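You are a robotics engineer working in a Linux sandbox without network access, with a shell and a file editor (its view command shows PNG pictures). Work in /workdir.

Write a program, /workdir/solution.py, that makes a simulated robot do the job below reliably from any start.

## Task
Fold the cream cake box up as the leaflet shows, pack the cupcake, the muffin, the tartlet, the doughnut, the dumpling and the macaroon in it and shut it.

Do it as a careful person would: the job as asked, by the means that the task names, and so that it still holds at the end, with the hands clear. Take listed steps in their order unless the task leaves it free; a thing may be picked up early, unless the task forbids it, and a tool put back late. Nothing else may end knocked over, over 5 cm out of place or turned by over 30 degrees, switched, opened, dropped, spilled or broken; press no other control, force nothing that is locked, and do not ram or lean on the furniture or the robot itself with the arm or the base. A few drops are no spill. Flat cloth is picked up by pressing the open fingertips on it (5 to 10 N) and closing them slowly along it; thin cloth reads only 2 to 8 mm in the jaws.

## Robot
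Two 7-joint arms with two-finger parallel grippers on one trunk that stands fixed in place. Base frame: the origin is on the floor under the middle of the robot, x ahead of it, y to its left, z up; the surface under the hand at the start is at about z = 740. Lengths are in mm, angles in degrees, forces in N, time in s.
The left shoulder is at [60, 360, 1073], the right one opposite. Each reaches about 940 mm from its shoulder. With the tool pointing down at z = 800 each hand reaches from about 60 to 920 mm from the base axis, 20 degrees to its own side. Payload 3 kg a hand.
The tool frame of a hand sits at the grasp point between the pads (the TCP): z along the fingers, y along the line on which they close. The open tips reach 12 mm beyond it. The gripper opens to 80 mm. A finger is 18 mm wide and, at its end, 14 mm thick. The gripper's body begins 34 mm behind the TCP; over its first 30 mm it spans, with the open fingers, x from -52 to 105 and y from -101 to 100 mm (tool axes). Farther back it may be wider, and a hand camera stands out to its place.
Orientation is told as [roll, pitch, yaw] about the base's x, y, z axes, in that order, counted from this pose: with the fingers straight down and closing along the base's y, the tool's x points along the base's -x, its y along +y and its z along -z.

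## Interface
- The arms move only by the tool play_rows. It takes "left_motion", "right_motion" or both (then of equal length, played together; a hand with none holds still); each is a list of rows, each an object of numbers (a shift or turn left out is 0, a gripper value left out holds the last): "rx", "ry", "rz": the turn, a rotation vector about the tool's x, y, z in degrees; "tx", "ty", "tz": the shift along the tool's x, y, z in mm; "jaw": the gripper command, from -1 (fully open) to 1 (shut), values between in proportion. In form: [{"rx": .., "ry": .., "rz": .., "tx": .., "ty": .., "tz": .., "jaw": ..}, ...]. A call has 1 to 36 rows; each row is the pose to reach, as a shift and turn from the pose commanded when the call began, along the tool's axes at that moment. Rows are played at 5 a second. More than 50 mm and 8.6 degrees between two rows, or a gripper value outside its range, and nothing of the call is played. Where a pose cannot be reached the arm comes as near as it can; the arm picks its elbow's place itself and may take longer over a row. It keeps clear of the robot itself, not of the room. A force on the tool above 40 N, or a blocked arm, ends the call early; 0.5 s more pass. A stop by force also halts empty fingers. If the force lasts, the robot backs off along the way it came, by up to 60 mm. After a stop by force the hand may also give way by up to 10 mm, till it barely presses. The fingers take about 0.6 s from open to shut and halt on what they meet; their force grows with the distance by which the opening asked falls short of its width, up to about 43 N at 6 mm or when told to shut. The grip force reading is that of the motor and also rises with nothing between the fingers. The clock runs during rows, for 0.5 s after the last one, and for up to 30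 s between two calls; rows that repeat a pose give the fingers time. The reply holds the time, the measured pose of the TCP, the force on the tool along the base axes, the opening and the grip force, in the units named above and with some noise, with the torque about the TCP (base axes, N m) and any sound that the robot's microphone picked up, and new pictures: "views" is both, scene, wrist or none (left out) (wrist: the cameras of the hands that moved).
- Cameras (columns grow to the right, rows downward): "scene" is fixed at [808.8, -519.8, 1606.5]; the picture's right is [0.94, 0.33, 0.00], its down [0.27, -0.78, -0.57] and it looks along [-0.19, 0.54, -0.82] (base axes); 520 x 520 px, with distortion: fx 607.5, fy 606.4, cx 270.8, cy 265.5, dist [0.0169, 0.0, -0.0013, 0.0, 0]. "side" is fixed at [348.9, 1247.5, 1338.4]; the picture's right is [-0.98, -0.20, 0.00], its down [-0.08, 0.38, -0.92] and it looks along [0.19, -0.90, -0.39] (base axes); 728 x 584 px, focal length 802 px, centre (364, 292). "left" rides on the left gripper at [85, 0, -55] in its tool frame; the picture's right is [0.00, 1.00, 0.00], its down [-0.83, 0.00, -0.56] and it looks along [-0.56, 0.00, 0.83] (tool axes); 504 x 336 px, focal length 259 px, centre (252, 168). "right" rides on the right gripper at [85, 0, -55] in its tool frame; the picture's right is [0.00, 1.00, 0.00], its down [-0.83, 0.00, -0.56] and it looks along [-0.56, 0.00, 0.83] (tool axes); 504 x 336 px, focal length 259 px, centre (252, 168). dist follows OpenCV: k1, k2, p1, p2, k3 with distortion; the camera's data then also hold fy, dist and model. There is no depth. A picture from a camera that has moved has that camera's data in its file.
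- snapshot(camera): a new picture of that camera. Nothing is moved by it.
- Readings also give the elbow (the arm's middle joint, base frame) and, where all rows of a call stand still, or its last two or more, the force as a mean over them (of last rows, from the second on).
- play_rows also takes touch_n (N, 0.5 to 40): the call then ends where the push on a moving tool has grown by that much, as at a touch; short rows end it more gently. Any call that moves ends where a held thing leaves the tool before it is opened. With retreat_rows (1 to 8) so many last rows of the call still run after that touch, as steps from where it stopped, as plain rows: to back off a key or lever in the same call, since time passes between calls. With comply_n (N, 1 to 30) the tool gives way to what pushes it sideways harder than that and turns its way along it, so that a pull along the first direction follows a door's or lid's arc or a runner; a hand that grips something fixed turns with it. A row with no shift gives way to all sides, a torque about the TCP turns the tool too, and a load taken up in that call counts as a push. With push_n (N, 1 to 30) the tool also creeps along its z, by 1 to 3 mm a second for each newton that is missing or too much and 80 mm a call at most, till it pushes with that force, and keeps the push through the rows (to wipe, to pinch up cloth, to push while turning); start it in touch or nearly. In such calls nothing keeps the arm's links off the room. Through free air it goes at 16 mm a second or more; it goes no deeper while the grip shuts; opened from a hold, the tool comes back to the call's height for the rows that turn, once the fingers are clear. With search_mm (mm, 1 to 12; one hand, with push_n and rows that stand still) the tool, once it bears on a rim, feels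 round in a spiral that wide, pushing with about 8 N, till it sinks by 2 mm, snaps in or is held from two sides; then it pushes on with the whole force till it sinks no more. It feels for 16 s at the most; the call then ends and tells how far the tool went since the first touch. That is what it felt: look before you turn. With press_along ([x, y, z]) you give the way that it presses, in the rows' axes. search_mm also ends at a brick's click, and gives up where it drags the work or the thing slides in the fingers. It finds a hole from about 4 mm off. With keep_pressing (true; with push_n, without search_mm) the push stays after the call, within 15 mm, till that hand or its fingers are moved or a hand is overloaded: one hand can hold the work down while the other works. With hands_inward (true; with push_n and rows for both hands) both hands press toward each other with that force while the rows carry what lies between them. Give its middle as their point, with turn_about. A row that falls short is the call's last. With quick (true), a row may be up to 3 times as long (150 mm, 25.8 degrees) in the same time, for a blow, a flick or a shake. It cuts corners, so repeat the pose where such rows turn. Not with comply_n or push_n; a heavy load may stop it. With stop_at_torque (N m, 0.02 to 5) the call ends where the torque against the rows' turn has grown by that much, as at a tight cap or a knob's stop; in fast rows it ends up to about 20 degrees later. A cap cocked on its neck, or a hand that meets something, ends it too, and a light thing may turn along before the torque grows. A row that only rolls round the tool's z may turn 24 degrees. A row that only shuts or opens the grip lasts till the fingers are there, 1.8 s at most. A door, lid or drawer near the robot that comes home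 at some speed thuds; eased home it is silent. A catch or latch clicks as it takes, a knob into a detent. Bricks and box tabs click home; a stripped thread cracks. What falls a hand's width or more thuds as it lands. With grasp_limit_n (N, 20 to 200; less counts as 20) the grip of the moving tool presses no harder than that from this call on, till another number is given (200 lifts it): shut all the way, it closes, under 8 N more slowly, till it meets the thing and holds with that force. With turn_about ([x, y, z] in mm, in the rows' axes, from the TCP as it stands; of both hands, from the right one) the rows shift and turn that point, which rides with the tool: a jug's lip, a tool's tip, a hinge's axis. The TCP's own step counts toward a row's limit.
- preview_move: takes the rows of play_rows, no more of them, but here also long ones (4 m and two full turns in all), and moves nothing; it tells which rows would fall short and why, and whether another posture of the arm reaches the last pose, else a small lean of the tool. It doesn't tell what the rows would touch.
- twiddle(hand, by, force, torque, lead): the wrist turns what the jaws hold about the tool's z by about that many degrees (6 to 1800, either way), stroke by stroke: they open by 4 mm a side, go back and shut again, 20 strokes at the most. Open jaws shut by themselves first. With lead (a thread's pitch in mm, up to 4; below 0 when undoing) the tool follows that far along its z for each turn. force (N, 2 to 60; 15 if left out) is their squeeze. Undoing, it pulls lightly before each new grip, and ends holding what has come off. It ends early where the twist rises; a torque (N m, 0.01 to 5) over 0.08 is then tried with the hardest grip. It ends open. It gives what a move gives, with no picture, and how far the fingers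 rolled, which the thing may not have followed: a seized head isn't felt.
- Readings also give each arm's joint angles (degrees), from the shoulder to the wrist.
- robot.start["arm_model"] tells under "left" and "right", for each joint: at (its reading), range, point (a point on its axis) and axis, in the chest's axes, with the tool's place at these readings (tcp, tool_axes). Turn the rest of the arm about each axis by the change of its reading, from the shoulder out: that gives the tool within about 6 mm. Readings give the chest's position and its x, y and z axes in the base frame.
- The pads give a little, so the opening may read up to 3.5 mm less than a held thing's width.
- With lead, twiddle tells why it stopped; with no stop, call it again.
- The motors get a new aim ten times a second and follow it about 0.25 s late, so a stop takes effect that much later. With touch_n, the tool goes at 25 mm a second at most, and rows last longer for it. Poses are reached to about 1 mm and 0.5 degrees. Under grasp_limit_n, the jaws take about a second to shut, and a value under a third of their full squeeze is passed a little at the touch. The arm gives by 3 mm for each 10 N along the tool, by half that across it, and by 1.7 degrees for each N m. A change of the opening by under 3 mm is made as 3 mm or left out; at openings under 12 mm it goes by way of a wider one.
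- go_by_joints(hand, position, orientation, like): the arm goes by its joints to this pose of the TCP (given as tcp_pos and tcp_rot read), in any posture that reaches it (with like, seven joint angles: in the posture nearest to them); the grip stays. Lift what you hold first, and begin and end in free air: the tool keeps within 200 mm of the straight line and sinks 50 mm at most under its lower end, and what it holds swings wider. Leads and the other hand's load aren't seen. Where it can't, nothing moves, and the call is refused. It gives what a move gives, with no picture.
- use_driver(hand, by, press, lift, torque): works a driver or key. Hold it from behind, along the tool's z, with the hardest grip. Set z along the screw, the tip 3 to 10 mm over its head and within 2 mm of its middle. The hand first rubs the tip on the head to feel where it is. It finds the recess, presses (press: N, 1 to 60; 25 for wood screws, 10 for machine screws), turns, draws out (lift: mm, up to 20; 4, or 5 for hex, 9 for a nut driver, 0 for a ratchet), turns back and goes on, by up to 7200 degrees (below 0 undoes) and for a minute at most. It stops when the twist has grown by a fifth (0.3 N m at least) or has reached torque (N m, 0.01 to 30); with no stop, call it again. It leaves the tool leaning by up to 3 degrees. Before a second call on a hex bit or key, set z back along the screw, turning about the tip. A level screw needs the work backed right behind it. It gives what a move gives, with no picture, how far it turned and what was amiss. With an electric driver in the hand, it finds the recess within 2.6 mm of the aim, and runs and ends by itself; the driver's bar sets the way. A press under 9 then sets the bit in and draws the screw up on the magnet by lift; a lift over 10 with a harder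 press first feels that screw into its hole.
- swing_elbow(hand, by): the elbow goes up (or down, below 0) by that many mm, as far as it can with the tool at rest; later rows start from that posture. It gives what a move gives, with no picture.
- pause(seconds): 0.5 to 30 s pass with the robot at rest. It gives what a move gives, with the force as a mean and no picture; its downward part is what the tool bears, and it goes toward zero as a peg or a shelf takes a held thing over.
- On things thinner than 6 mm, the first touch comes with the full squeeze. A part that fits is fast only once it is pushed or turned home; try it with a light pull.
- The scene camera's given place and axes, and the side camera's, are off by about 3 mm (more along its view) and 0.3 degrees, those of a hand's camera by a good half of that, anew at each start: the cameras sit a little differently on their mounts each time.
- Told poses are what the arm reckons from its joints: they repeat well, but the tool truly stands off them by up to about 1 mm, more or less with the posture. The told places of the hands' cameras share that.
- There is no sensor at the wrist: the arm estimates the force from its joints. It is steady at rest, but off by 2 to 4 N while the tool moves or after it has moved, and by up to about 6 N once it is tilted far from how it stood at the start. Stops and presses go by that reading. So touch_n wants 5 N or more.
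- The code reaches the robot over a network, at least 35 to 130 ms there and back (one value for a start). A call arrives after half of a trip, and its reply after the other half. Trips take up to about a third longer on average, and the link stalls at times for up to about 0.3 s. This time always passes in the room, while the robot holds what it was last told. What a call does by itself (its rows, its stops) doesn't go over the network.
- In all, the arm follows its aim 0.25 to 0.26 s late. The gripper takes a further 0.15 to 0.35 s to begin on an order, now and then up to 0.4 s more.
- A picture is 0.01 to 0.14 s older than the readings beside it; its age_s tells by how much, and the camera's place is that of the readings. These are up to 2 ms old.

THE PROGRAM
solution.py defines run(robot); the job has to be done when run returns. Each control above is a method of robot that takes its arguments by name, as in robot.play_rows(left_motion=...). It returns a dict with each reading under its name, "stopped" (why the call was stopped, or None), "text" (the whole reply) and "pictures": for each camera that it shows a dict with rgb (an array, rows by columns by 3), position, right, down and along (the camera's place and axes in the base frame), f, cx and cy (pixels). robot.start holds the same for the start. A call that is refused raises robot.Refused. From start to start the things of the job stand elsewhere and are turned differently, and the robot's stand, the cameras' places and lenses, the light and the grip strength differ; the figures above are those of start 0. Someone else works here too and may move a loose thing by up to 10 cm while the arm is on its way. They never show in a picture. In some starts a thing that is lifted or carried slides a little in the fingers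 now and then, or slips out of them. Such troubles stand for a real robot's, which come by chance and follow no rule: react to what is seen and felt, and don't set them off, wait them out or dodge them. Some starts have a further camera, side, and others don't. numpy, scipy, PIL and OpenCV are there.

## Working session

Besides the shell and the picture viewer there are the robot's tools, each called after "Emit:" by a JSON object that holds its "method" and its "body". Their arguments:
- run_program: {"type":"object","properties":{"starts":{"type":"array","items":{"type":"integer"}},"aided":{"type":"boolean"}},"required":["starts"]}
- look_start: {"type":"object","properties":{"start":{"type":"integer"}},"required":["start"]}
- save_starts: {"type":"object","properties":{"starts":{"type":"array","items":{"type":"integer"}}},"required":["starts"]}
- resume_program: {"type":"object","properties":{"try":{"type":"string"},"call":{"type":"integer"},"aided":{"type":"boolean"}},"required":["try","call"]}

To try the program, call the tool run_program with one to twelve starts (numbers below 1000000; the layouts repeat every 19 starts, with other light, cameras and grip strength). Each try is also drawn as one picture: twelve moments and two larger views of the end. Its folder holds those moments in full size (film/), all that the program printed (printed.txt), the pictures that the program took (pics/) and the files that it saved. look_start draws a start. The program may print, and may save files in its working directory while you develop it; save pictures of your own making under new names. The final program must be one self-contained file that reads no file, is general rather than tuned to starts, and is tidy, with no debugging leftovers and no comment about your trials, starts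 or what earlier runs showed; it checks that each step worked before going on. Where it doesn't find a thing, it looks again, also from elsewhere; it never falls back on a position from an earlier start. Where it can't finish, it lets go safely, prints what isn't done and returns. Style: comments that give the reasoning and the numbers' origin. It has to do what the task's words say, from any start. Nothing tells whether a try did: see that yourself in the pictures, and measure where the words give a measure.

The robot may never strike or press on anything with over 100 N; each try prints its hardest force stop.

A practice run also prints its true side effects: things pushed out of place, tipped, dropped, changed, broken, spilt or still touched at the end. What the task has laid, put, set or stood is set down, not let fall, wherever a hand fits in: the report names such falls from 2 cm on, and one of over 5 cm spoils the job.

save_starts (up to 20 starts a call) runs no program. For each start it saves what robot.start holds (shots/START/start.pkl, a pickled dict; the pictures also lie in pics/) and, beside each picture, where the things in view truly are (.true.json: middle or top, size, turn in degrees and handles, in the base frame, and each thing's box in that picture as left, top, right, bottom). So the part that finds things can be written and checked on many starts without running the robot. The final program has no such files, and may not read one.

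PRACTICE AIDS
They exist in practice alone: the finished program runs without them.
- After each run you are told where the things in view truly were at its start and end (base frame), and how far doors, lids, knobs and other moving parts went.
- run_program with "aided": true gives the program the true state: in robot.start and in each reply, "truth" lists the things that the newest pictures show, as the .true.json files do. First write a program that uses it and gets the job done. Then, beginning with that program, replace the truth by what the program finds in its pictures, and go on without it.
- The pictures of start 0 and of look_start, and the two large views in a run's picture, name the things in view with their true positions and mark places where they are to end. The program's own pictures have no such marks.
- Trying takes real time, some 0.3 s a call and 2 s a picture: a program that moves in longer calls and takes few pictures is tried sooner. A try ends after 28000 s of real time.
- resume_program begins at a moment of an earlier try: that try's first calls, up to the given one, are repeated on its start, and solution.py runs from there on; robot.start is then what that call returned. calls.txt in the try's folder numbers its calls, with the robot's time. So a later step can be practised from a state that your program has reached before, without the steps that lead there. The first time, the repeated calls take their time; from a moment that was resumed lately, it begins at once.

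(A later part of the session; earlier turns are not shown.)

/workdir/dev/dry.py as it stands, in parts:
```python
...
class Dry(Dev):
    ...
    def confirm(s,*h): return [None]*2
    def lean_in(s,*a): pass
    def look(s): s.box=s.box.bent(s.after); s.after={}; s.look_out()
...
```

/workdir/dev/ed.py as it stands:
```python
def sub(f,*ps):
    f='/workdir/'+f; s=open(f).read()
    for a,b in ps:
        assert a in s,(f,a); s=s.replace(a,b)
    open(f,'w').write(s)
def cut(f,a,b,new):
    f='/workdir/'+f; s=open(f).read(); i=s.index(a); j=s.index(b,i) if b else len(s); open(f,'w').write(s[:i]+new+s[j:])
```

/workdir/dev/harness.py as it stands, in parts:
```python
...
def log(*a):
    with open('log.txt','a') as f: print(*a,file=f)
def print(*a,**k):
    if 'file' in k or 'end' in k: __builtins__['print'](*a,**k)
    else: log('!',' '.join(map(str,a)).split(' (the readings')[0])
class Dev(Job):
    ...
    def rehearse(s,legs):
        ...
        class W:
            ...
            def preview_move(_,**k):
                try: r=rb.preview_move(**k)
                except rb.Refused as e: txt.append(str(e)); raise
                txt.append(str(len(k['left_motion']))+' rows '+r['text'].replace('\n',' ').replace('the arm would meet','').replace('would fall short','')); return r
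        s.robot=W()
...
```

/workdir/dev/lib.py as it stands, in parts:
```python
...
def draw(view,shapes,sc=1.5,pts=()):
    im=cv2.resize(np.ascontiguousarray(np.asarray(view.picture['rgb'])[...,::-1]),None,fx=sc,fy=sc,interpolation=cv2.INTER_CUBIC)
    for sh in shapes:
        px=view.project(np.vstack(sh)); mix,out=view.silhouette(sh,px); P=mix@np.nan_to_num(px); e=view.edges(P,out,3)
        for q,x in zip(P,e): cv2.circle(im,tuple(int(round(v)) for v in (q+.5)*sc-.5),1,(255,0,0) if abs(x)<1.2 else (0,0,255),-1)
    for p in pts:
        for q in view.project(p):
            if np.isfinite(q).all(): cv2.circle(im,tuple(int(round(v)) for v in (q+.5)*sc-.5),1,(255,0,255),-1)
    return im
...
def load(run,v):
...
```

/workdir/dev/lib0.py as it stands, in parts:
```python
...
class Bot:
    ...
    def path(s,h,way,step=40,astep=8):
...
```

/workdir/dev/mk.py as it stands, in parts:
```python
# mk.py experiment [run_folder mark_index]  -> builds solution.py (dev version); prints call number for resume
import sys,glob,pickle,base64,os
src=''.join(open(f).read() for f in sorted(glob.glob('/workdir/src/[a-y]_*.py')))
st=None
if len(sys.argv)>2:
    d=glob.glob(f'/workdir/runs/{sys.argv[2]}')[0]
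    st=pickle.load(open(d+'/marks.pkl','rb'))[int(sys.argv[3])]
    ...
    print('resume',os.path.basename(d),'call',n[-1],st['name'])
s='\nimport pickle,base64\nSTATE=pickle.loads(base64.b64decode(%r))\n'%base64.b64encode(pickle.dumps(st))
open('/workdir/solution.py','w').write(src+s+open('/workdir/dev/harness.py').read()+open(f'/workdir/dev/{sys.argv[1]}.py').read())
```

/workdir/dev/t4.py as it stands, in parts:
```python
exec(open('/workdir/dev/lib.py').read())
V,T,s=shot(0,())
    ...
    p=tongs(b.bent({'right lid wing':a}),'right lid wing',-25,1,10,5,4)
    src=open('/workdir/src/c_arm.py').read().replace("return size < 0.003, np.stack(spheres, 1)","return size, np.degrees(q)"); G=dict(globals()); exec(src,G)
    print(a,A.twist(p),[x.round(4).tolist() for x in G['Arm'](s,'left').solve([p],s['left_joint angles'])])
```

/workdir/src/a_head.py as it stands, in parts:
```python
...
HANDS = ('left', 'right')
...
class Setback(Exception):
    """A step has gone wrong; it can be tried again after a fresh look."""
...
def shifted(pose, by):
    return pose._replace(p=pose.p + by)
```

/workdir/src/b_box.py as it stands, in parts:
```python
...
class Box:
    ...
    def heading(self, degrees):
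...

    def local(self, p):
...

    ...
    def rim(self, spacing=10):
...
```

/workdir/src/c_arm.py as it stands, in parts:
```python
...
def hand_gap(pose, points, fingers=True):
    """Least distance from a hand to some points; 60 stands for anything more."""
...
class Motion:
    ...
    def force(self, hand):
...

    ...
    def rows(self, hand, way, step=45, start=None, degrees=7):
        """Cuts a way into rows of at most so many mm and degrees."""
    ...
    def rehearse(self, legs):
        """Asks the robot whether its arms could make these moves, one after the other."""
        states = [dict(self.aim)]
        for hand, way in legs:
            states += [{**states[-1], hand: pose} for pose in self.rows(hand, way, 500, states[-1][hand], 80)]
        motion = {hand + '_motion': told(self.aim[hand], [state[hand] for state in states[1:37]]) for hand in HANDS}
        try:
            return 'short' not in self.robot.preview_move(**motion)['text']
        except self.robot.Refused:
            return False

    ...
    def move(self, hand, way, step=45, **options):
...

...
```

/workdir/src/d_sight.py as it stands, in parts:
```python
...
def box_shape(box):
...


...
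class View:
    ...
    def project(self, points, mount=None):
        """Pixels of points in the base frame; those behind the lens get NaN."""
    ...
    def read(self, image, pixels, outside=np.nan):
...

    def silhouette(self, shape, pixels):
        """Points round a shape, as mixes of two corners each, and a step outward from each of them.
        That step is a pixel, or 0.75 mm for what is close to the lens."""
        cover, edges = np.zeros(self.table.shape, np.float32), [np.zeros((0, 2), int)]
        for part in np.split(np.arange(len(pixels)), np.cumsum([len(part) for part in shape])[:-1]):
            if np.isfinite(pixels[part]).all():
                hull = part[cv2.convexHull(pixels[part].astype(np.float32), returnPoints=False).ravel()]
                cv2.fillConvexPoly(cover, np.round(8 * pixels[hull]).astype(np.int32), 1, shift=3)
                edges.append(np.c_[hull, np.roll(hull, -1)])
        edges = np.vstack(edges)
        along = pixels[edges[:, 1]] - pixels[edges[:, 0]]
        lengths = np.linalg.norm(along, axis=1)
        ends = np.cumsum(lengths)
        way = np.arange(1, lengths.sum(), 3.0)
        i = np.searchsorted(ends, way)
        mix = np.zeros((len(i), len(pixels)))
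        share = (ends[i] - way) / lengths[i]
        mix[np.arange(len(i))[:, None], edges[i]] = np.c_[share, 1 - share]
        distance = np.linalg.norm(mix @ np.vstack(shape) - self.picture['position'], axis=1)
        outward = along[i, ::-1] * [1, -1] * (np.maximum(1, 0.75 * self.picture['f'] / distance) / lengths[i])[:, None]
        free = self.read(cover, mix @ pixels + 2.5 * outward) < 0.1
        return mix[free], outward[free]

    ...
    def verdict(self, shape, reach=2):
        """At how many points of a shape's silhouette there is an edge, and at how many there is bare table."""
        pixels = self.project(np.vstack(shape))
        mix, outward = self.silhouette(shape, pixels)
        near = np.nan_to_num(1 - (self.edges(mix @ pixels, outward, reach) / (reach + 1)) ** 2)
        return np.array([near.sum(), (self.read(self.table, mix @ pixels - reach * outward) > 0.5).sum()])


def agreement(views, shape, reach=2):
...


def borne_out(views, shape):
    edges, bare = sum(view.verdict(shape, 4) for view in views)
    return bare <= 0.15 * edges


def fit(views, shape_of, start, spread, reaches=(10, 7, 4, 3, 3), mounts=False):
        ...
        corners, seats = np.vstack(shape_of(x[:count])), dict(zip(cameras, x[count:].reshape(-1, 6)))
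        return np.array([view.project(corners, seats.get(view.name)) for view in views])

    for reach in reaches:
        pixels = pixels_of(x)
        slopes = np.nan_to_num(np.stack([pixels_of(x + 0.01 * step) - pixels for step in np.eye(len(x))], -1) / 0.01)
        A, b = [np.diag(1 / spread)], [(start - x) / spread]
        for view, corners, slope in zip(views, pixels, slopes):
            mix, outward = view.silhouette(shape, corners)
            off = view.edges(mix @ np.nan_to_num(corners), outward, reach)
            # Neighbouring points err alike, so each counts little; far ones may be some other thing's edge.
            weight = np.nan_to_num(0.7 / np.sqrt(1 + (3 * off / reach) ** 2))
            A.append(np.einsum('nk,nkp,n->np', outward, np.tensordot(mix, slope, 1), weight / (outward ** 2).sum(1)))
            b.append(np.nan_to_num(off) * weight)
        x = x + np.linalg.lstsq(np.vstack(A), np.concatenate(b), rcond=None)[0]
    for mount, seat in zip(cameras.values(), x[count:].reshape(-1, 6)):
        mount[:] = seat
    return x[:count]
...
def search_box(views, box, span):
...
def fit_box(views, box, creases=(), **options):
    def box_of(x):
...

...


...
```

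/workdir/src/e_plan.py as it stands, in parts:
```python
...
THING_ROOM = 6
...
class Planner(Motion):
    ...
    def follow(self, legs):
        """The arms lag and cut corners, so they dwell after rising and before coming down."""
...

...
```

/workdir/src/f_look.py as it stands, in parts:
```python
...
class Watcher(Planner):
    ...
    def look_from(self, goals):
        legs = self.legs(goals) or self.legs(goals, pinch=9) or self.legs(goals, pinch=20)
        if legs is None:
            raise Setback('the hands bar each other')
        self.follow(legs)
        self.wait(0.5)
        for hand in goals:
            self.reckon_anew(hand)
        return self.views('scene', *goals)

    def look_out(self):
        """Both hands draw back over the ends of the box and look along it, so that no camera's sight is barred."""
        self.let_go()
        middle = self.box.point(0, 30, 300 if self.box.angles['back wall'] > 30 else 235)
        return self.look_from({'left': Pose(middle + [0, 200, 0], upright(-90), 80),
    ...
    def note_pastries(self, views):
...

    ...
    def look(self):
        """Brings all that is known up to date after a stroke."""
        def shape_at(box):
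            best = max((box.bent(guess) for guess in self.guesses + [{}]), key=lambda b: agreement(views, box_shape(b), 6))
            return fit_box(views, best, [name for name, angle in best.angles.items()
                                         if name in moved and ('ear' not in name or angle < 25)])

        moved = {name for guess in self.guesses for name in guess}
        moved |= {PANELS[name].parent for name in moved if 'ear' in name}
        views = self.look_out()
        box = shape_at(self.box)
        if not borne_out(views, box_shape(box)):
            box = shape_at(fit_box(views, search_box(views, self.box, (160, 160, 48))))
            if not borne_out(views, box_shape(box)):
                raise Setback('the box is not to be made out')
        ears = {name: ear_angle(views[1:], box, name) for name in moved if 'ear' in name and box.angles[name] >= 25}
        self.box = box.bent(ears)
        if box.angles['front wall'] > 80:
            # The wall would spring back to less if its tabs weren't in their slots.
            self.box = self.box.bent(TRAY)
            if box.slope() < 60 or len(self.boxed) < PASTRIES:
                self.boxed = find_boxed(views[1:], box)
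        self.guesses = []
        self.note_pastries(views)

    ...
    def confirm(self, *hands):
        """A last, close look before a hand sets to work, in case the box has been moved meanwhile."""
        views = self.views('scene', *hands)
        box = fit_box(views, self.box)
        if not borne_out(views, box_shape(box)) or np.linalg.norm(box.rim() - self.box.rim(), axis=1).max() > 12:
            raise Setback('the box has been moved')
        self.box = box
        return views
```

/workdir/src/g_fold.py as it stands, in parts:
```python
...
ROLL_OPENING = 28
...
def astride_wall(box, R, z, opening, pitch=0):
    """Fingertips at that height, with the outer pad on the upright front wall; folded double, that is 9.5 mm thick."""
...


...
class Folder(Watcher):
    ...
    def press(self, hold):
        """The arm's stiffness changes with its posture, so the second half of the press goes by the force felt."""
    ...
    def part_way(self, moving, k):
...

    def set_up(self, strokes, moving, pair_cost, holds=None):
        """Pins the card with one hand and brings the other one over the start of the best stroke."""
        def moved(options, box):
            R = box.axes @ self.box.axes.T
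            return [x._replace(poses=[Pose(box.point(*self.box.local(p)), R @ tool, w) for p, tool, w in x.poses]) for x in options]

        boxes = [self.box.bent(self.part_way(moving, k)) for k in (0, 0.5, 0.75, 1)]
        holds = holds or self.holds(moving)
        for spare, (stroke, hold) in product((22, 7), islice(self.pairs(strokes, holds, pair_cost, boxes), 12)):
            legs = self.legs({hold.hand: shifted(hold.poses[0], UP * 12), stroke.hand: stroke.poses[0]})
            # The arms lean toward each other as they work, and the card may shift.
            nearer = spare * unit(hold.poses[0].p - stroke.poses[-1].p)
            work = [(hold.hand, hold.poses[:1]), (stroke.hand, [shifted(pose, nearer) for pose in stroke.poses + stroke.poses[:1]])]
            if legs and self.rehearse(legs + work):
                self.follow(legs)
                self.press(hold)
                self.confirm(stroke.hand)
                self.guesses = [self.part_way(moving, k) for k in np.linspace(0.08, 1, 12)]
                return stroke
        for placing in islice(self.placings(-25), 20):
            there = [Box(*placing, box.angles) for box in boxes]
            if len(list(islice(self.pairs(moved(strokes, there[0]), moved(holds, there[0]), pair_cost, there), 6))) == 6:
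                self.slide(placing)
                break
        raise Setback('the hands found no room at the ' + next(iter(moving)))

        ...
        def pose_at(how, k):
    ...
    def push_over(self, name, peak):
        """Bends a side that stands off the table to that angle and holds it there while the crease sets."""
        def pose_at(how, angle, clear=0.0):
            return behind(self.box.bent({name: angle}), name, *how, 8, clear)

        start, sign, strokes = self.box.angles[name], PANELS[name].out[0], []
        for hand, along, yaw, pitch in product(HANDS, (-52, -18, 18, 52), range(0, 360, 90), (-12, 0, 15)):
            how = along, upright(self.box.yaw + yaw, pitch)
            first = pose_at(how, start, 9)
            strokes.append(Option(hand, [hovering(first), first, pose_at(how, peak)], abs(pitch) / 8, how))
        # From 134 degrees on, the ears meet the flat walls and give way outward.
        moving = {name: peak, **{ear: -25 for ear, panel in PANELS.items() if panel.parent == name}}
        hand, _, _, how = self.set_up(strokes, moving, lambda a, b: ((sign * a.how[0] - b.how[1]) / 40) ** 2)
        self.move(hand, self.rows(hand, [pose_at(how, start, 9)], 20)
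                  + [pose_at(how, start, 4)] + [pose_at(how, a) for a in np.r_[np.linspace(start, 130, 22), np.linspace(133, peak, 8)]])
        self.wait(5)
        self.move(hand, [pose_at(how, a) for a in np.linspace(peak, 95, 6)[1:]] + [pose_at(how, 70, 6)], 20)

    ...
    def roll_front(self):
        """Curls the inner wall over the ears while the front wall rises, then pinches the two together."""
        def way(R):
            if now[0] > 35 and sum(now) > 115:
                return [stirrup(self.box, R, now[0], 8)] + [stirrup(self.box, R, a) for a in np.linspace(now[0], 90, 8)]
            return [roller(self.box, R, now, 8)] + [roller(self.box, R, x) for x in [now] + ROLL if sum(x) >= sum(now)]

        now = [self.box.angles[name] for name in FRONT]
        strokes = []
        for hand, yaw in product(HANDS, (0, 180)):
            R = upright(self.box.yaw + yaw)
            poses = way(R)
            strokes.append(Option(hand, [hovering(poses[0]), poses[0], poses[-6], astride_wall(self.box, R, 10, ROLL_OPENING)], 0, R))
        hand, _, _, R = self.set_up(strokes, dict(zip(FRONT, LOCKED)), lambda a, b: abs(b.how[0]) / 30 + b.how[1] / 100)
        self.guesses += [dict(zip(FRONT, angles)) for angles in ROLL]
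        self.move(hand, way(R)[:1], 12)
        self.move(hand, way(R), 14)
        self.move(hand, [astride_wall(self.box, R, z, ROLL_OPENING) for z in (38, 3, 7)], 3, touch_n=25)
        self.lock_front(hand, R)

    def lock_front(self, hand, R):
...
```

View /workdir/dev/a.png

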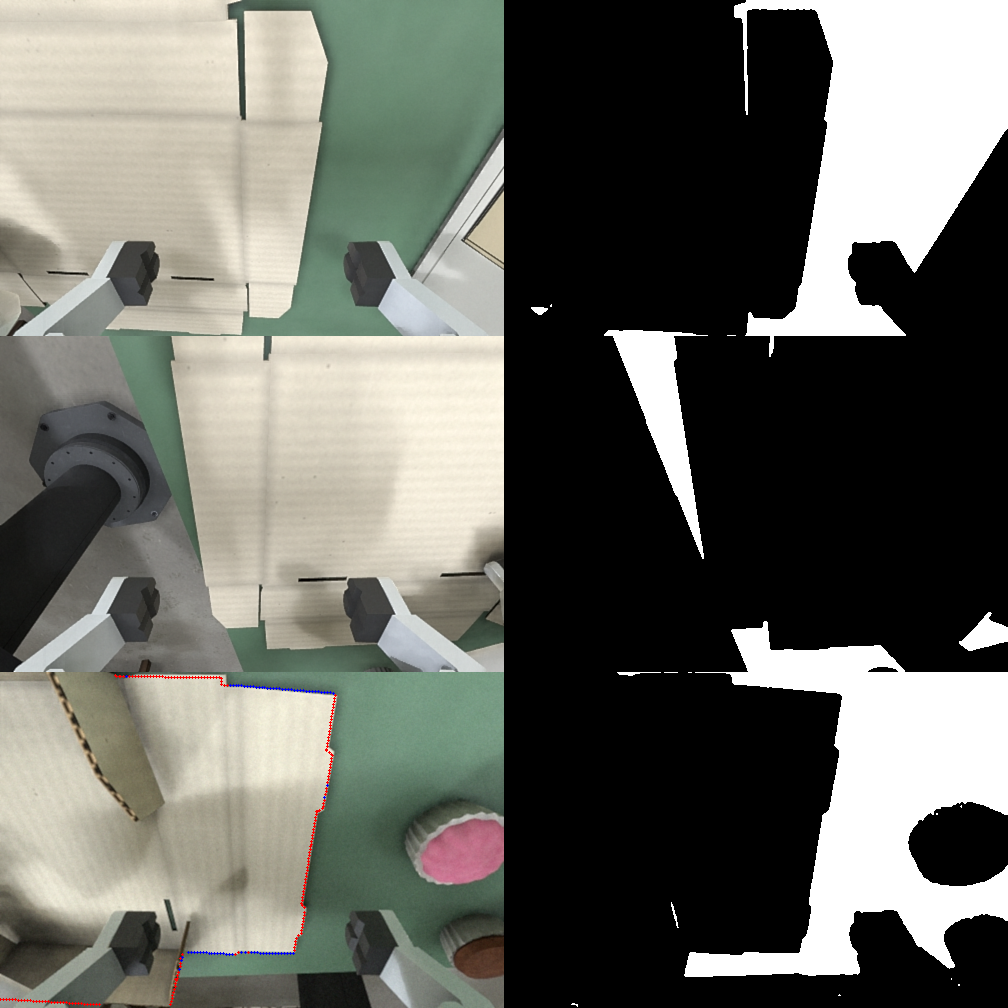

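```bash
cd /workdir && cat > dev/e.py <<'E'
exec(open('/workdir/dev/ed.py').read())
sub('src/d_sight.py',
("""        \"\"\"Points round a shape, as mixes of two corners each, and a step outward from each of them.
        That step is a pixel, or 0.75 mm for what is close to the lens.\"\"\"""",
"""        \"\"\"Points round a shape, as mixes of two corners each and as pixels, and a step outward from each
        of them. That step is a pixel, or 0.75 mm for what is close to the lens.\"\"\""""),
("""        free = self.read(cover, mix @ pixels + 2.5 * outward) < 0.1
        return mix[free], outward[free]""",
"""        points = mix @ np.nan_to_num(pixels)
        free = self.read(cover, points + 2.5 * outward) < 0.1
        return mix[free], points[free], outward[free]"""),
("""        pixels = self.project(np.vstack(shape))
        mix, outward = self.silhouette(shape, pixels)
        near = np.nan_to_num(1 - (self.edges(mix @ pixels, outward, reach) / (reach + 1)) ** 2)
        return np.array([near.sum(), (self.read(self.table, mix @ pixels - reach * outward) > 0.5).sum()])""",
"""        _, points, outward = self.silhouette(shape, self.project(np.vstack(shape)))
        near = np.nan_to_num(1 - (self.edges(points, outward, reach) / (reach + 1)) ** 2)
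        return np.array([near.sum(), (self.read(self.table, points - reach * outward) > 0.5).sum()])"""),
("""            mix, outward = view.silhouette(shape, corners)
            off = view.edges(mix @ np.nan_to_num(corners), outward, reach)""",
"""            mix, points, outward = view.silhouette(shape, corners)
            off = view.edges(points, outward, reach)"""),
("""def borne_out(views, shape):
    edges, bare = sum(view.verdict(shape, 4) for view in views)
    return bare <= 0.15 * edges""",
"""def borne_out(views, shape, reach=4):
    edges, bare = sum(view.verdict(shape, reach) for view in views)
    return bare <= 0.15 * edges"""))
cut('src/f_look.py',"        box = shape_at(self.box)\n","        ears = {",
"""        afresh = fit_box(views, search_box(views, self.box, (160, 160, 48)))
        box = max((shape_at(shape_at(x)) for x in (self.box, afresh)), key=lambda x: agreement(views, box_shape(x), 3))
        if not borne_out(views, box_shape(box)):
            raise Setback('the box is not to be made out')
""")
cut('src/f_look.py',"        box = fit_box(views, self.box)\n        if not borne","",
"""        box = fit_box(views, self.box)
        shift = np.linalg.norm(box.rim() - self.box.rim(), axis=1).max()
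        if shift > 12 or not borne_out(views, box_shape(box), 7):
            raise Setback('the box has been moved')
        if shift > 6:                       # less may be due to the arms, which hide much of it
            self.box = box
        return views
""")
sub('dev/lib.py',("mix,out=view.silhouette(sh,px); P=mix@np.nan_to_num(px);","mix,P,out=view.silhouette(sh,px);"))
sub('src/c_arm.py',("""for state in states[1:37]]) for hand in HANDS}""","""for state in states[1:37]]) for hand, _ in legs}"""))
sub('dev/harness.py',("len(k['left_motion'])","len(next(iter(k.values())))"))
sub('src/g_fold.py',
("""                self.follow(legs)
                self.press(hold)
                self.confirm(stroke.hand)
                self.guesses = [self.part_way(moving, k) for k in np.linspace(0.08, 1, 12)]
                return stroke
""","""                self.follow(legs)
                # An arm that holds still no longer takes its elbow out of the way.
                if self.rehearse(work[1:]):
                    self.press(hold)
                    self.note_pastries(self.confirm(stroke.hand))
                    if min(hand_gap(pose, self.things) for pose in stroke.poses) < THING_ROOM / 2:
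                        raise Setback('something has been put in the way')
                    self.guesses = [self.part_way(moving, k) for k in np.linspace(0.08, 1, 12)]
                    return stroke
"""),
("""        self.move(hand, [astride_wall(self.box, R, z, ROLL_OPENING) for z in (38, 3, 7)], 3, touch_n=25)
        self.lock_front(hand, R)
""","""        self.curl_under(hand, R)
        self.lock_front(hand, R)

    def curl_under(self, hand, R):
        \"\"\"The inner wall drags the ears along until they slip back from under it. They need time for that, so
        the hand goes down in short steps, and eases off if they stick.\"\"\"
        z = 44
        for _ in range(24):
            # The outer finger keeps 2 mm off the wall until it is past its top.
            off = np.interp(z, (30, 38), (0, 2)) * self.box.heading(-90)
            self.move(hand, [shifted(astride_wall(self.box, R, z, ROLL_OPENING), off)], 1.6)
            if z == 3:
                return
            z = z + 9 if self.force(hand)[2] > 24 else max(3, z - (3 if z > 30 else 4.5))
        raise Setback('the inner wall sticks')
"""))
E
python3 dev/e.py; cat > dev/t.py <<'E'
exec(open('/workdir/dev/lib.py').read())
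import os
def err(box,T):
    b=T['cream cake box']; return np.r_[-box.local(np.r_[b['centre'][:2],740])[:2],box.yaw-b['yaw']]
for r in sorted(glob.glob('/workdir/runs/103*')):
    E=[];t=time.time()
    for l in open(r+'/log.txt'):
        m=re.match(r'\d+ .* t\d+ v(\d+)',l)
        if m:
            s,V,T=load(os.path.basename(r),int(m[1])); s.look_out=lambda:V
            s.look()
            bad={k:(round(s.box.angles[k]),t['now']) for k,t in T.items() if 'now' in t and abs(t['now']-s.box.angles[k])>4 and 'ear' not in k}
            if bad: print(m[1],bad)
            if 'cream cake box' in T: E.append(err(s.box,T))
        m=re.match(r' confirm v(\d+)',l)
        if m:
            s,V,T=load(os.path.basename(r),int(m[1])); s.views=lambda *a:V; old=s.loose; b=s.box
            s.note_pastries(s.confirm()); d=[round(min(np.linalg.norm(p-q) for q in s.loose)) for p in old]
            if len(s.loose)!=6 or max(d)>8 or b is not s.box: print('confirm',m[1],len(s.loose),d,b is s.box)
    E=np.array(E); print(r[-10:],'mean',E.mean(0),'sd',E.std(0),'max',abs(E).max(0),(time.time()-t)/len(E))
E
python3 dev/t.py
```

```text
26 {'wall top': (-7, 4.6), 'front wall': (6, 0.2)}
28 {'inner wall': (6, 0.2), 'wall top': (-1, 14.7), 'front wall': (16, 10.2)}
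30 {'inner wall': (55, 1.4), 'wall top': (3, 50.4)}
31 {'inner wall': (36, 1.4), 'wall top': (22, 50.4)}
32 {'inner wall': (36, 1.4), 'wall top': (22, 50.4)}
33 {'inner wall': (36, 1.4), 'wall top': (22, 50.4)}
34 {'inner wall': (36, 1.4), 'wall top': (22, 50.4)}
103_start0 mean [-0.5 -0.4 -0. ] sd [0.2 0.4 0.2] max [0.8 0.9 0.5] 1.0480555825763278
confirm 17 6 [0, 0, 0, 0, 0, 6] False
30 {'wall top': (-2, 4.9)}
32 {'wall top': (1, 13.0), 'front wall': (18, 12.0)}
confirm 37 6 [0, 0, 0, 0, 0, 9] True
confirm 39 6 [0, 0, 0, 0, 0, 9] True
confirm 41 6 [0, 0, 0, 0, 0, 9] True
confirm 43 6 [0, 0, 0, 0, 9, 0] True
confirm 45 6 [0, 0, 0, 0, 0, 9] True
confirm 47 6 [0, 0, 0, 0, 0, 9] True
103_start1 mean [-0.3 -1.8 -0.1] sd [0.3 0.4 0.3] max [0.8 2.8 0.6] 1.1420959333578746
30 {'wall top': (-3, 7.1), 'front wall': (5, 0.1)}
32 {'inner wall': (13, 0.7), 'wall top': (23, 34.4)}
confirm 33 5 [4, 103, 4, 0, 0, 0] True
34 {'inner wall': (-7, 1.5), 'wall top': (46, 35.8)}
36 {'inner wall': (-3, 1.5), 'wall top': (51, 40.5)}
48 {'wall top': (85, 80.9)}
50 {'wall top': (85, 80.9)}
52 {'wall top': (85, 80.9)}
54 {'wall top': (85, 80.9)}
56 {'wall top': (85, 80.9)}
103_start2 mean [ 1.5 -0.6 -0. ] sd [0.4 0.3 0.2] max [2.1 1.5 0.4] 1.3046862483024597
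confirm 21 5 [0, 0, 0, 0, 76, 0] True
30 {'wall top': (-4, 4.6), 'front wall': (4, 0.1)}
32 {'wall top': (2, 12.7), 'front wall': (18, 12.2)}
34 {'wall top': (4, 12.7), 'front wall': (17, 12.2)}
confirm 35 6 [72, 0, 0, 0, 4, 0] True
36 {'inner wall': (21, 1.5), 'wall top': (35, 48.3)}
37 {'inner wall': (26, 1.5), 'wall top': (31, 48.3)}
38 {'inner wall': (26, 1.5), 'wall top': (31, 48.3)}
39 {'inner wall': (26, 1.5), 'wall top': (31, 48.3)}
103_start3 mean [-0.7 -0.2  0.2] sd [0.4 0.3 0.2] max [1.9 0.7 0.5] 1.1373772025108337
```

```bash
cd /workdir && nproc && free -g | head -2 && df -h /workdir | tail -1 && du -sh runs && cat > dev/e.py <<'E'
exec(open('/workdir/dev/ed.py').read())
sub('src/g_fold.py',
("""                    self.note_pastries(self.confirm(stroke.hand))
                    if min(hand_gap(pose, self.things) for pose in stroke.poses) < THING_ROOM / 2:
                        raise Setback('something has been put in the way')
""","""                    self.check_way(stroke)
"""),
("""    def set_up(self,""","""    def check_way(self, stroke):
        count = len(self.loose)
        self.note_pastries(self.confirm(stroke.hand))
        if len(self.loose) < count or min(hand_gap(pose, self.things) for pose in stroke.poses) < 0:
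            raise Setback('a pastry has been moved')

    def set_up(self,"""),
("""        self.move(hand, self.rows(hand, [pose_at(how, start, 9)], 20)
                  + [pose_at(how, start, 4)] + [pose_at(how, a) for a in np.r_[np.linspace(start, 130, 22), np.linspace(133, peak, 8)]])
""","""        self.move(hand, self.rows(hand, [pose_at(how, start, 9)], 20)
                  + [pose_at(how, start, 4)] + [pose_at(how, angle) for angle in np.linspace(start, peak, 50)])
"""))
E
python3 dev/e.py; python3 dev/mk.py y1; python3 dev/dry.py 5 | cut -c1-300
```

```text
2
               total        used        free      shared  buff/cache   available
Mem:               3           0           3           0           0           3
/dev/vda        252G  3.6G   78G   5% /
2.1G	runs
===== 5 -> [465. 192.  -0.]Traceback (most recent call last):
  File "/workdir/dev/dry.py", line 52, in <module>
    print('=====',n,end=''); r=Fake(int(n)); t=time.time(); G['run'](r); print(' t',r.r['time_s'],'cpu',round(time.time()-t),flush=True)
                                                            ~~~~~~~~^^^
  File "<string>", line 1793, in run
  File "<string>", line 1676, in fold_up
  File "<string>", line 1655, in fold
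  File "<string>", line 1650, in until
  File "/workdir/dev/dry.py", line 45, in attempt
    b=s.box; Job.attempt(s,stroke,*a)
             ~~~~~~~~~~~^^^^^^^^^^^^^
  File "<string>", line 1641, in attempt
  File "<string>", line 1270, in fold_side
  File "<string>", line 1238, in pry
  File "/workdir/dev/dry.py", line 39, in set_up
    c=super().set_up(st,moving,*a); s.after={k:max(3,.63*(v-7.4)) for k,v in moving.items()}
  File "<string>", line 1773, in set_up
  File "<string>", line 1173, in set_up
  File "<string>", line 1151, in check_way
  File "<string>", line 908, in note_pastries
  File "<string>", line 646, in find_pastries
  File "<string>", line 623, in plan_view
AttributeError: 'NoneType' object has no attribute 'read'
```

```bash
cd /workdir && sed -i 's/    def lean_in(s,\*a): pass/    def lean_in(s,*a): pass\n    def check_way(s,*a): pass/' dev/dry.py && python3 dev/dry.py 5 | cut -c1-300
```

```text
===== 5 -> [465. 192.  -0.]Setback: the inner wall sticks
 -> [445. 212.  -8.]Setback: the hands found no room at the left lid wing
  r 0 105 [ 0. 31.]  r 0 30 [53. 31.]  r 0 150 [-53.  31.]  r 0 90 [  0. -22.]  r 0 135 [ 53. -22.]  r 0 135 [-53. -22.] shut [444.9 212.3] -8 t 970.8 cpu 67
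```

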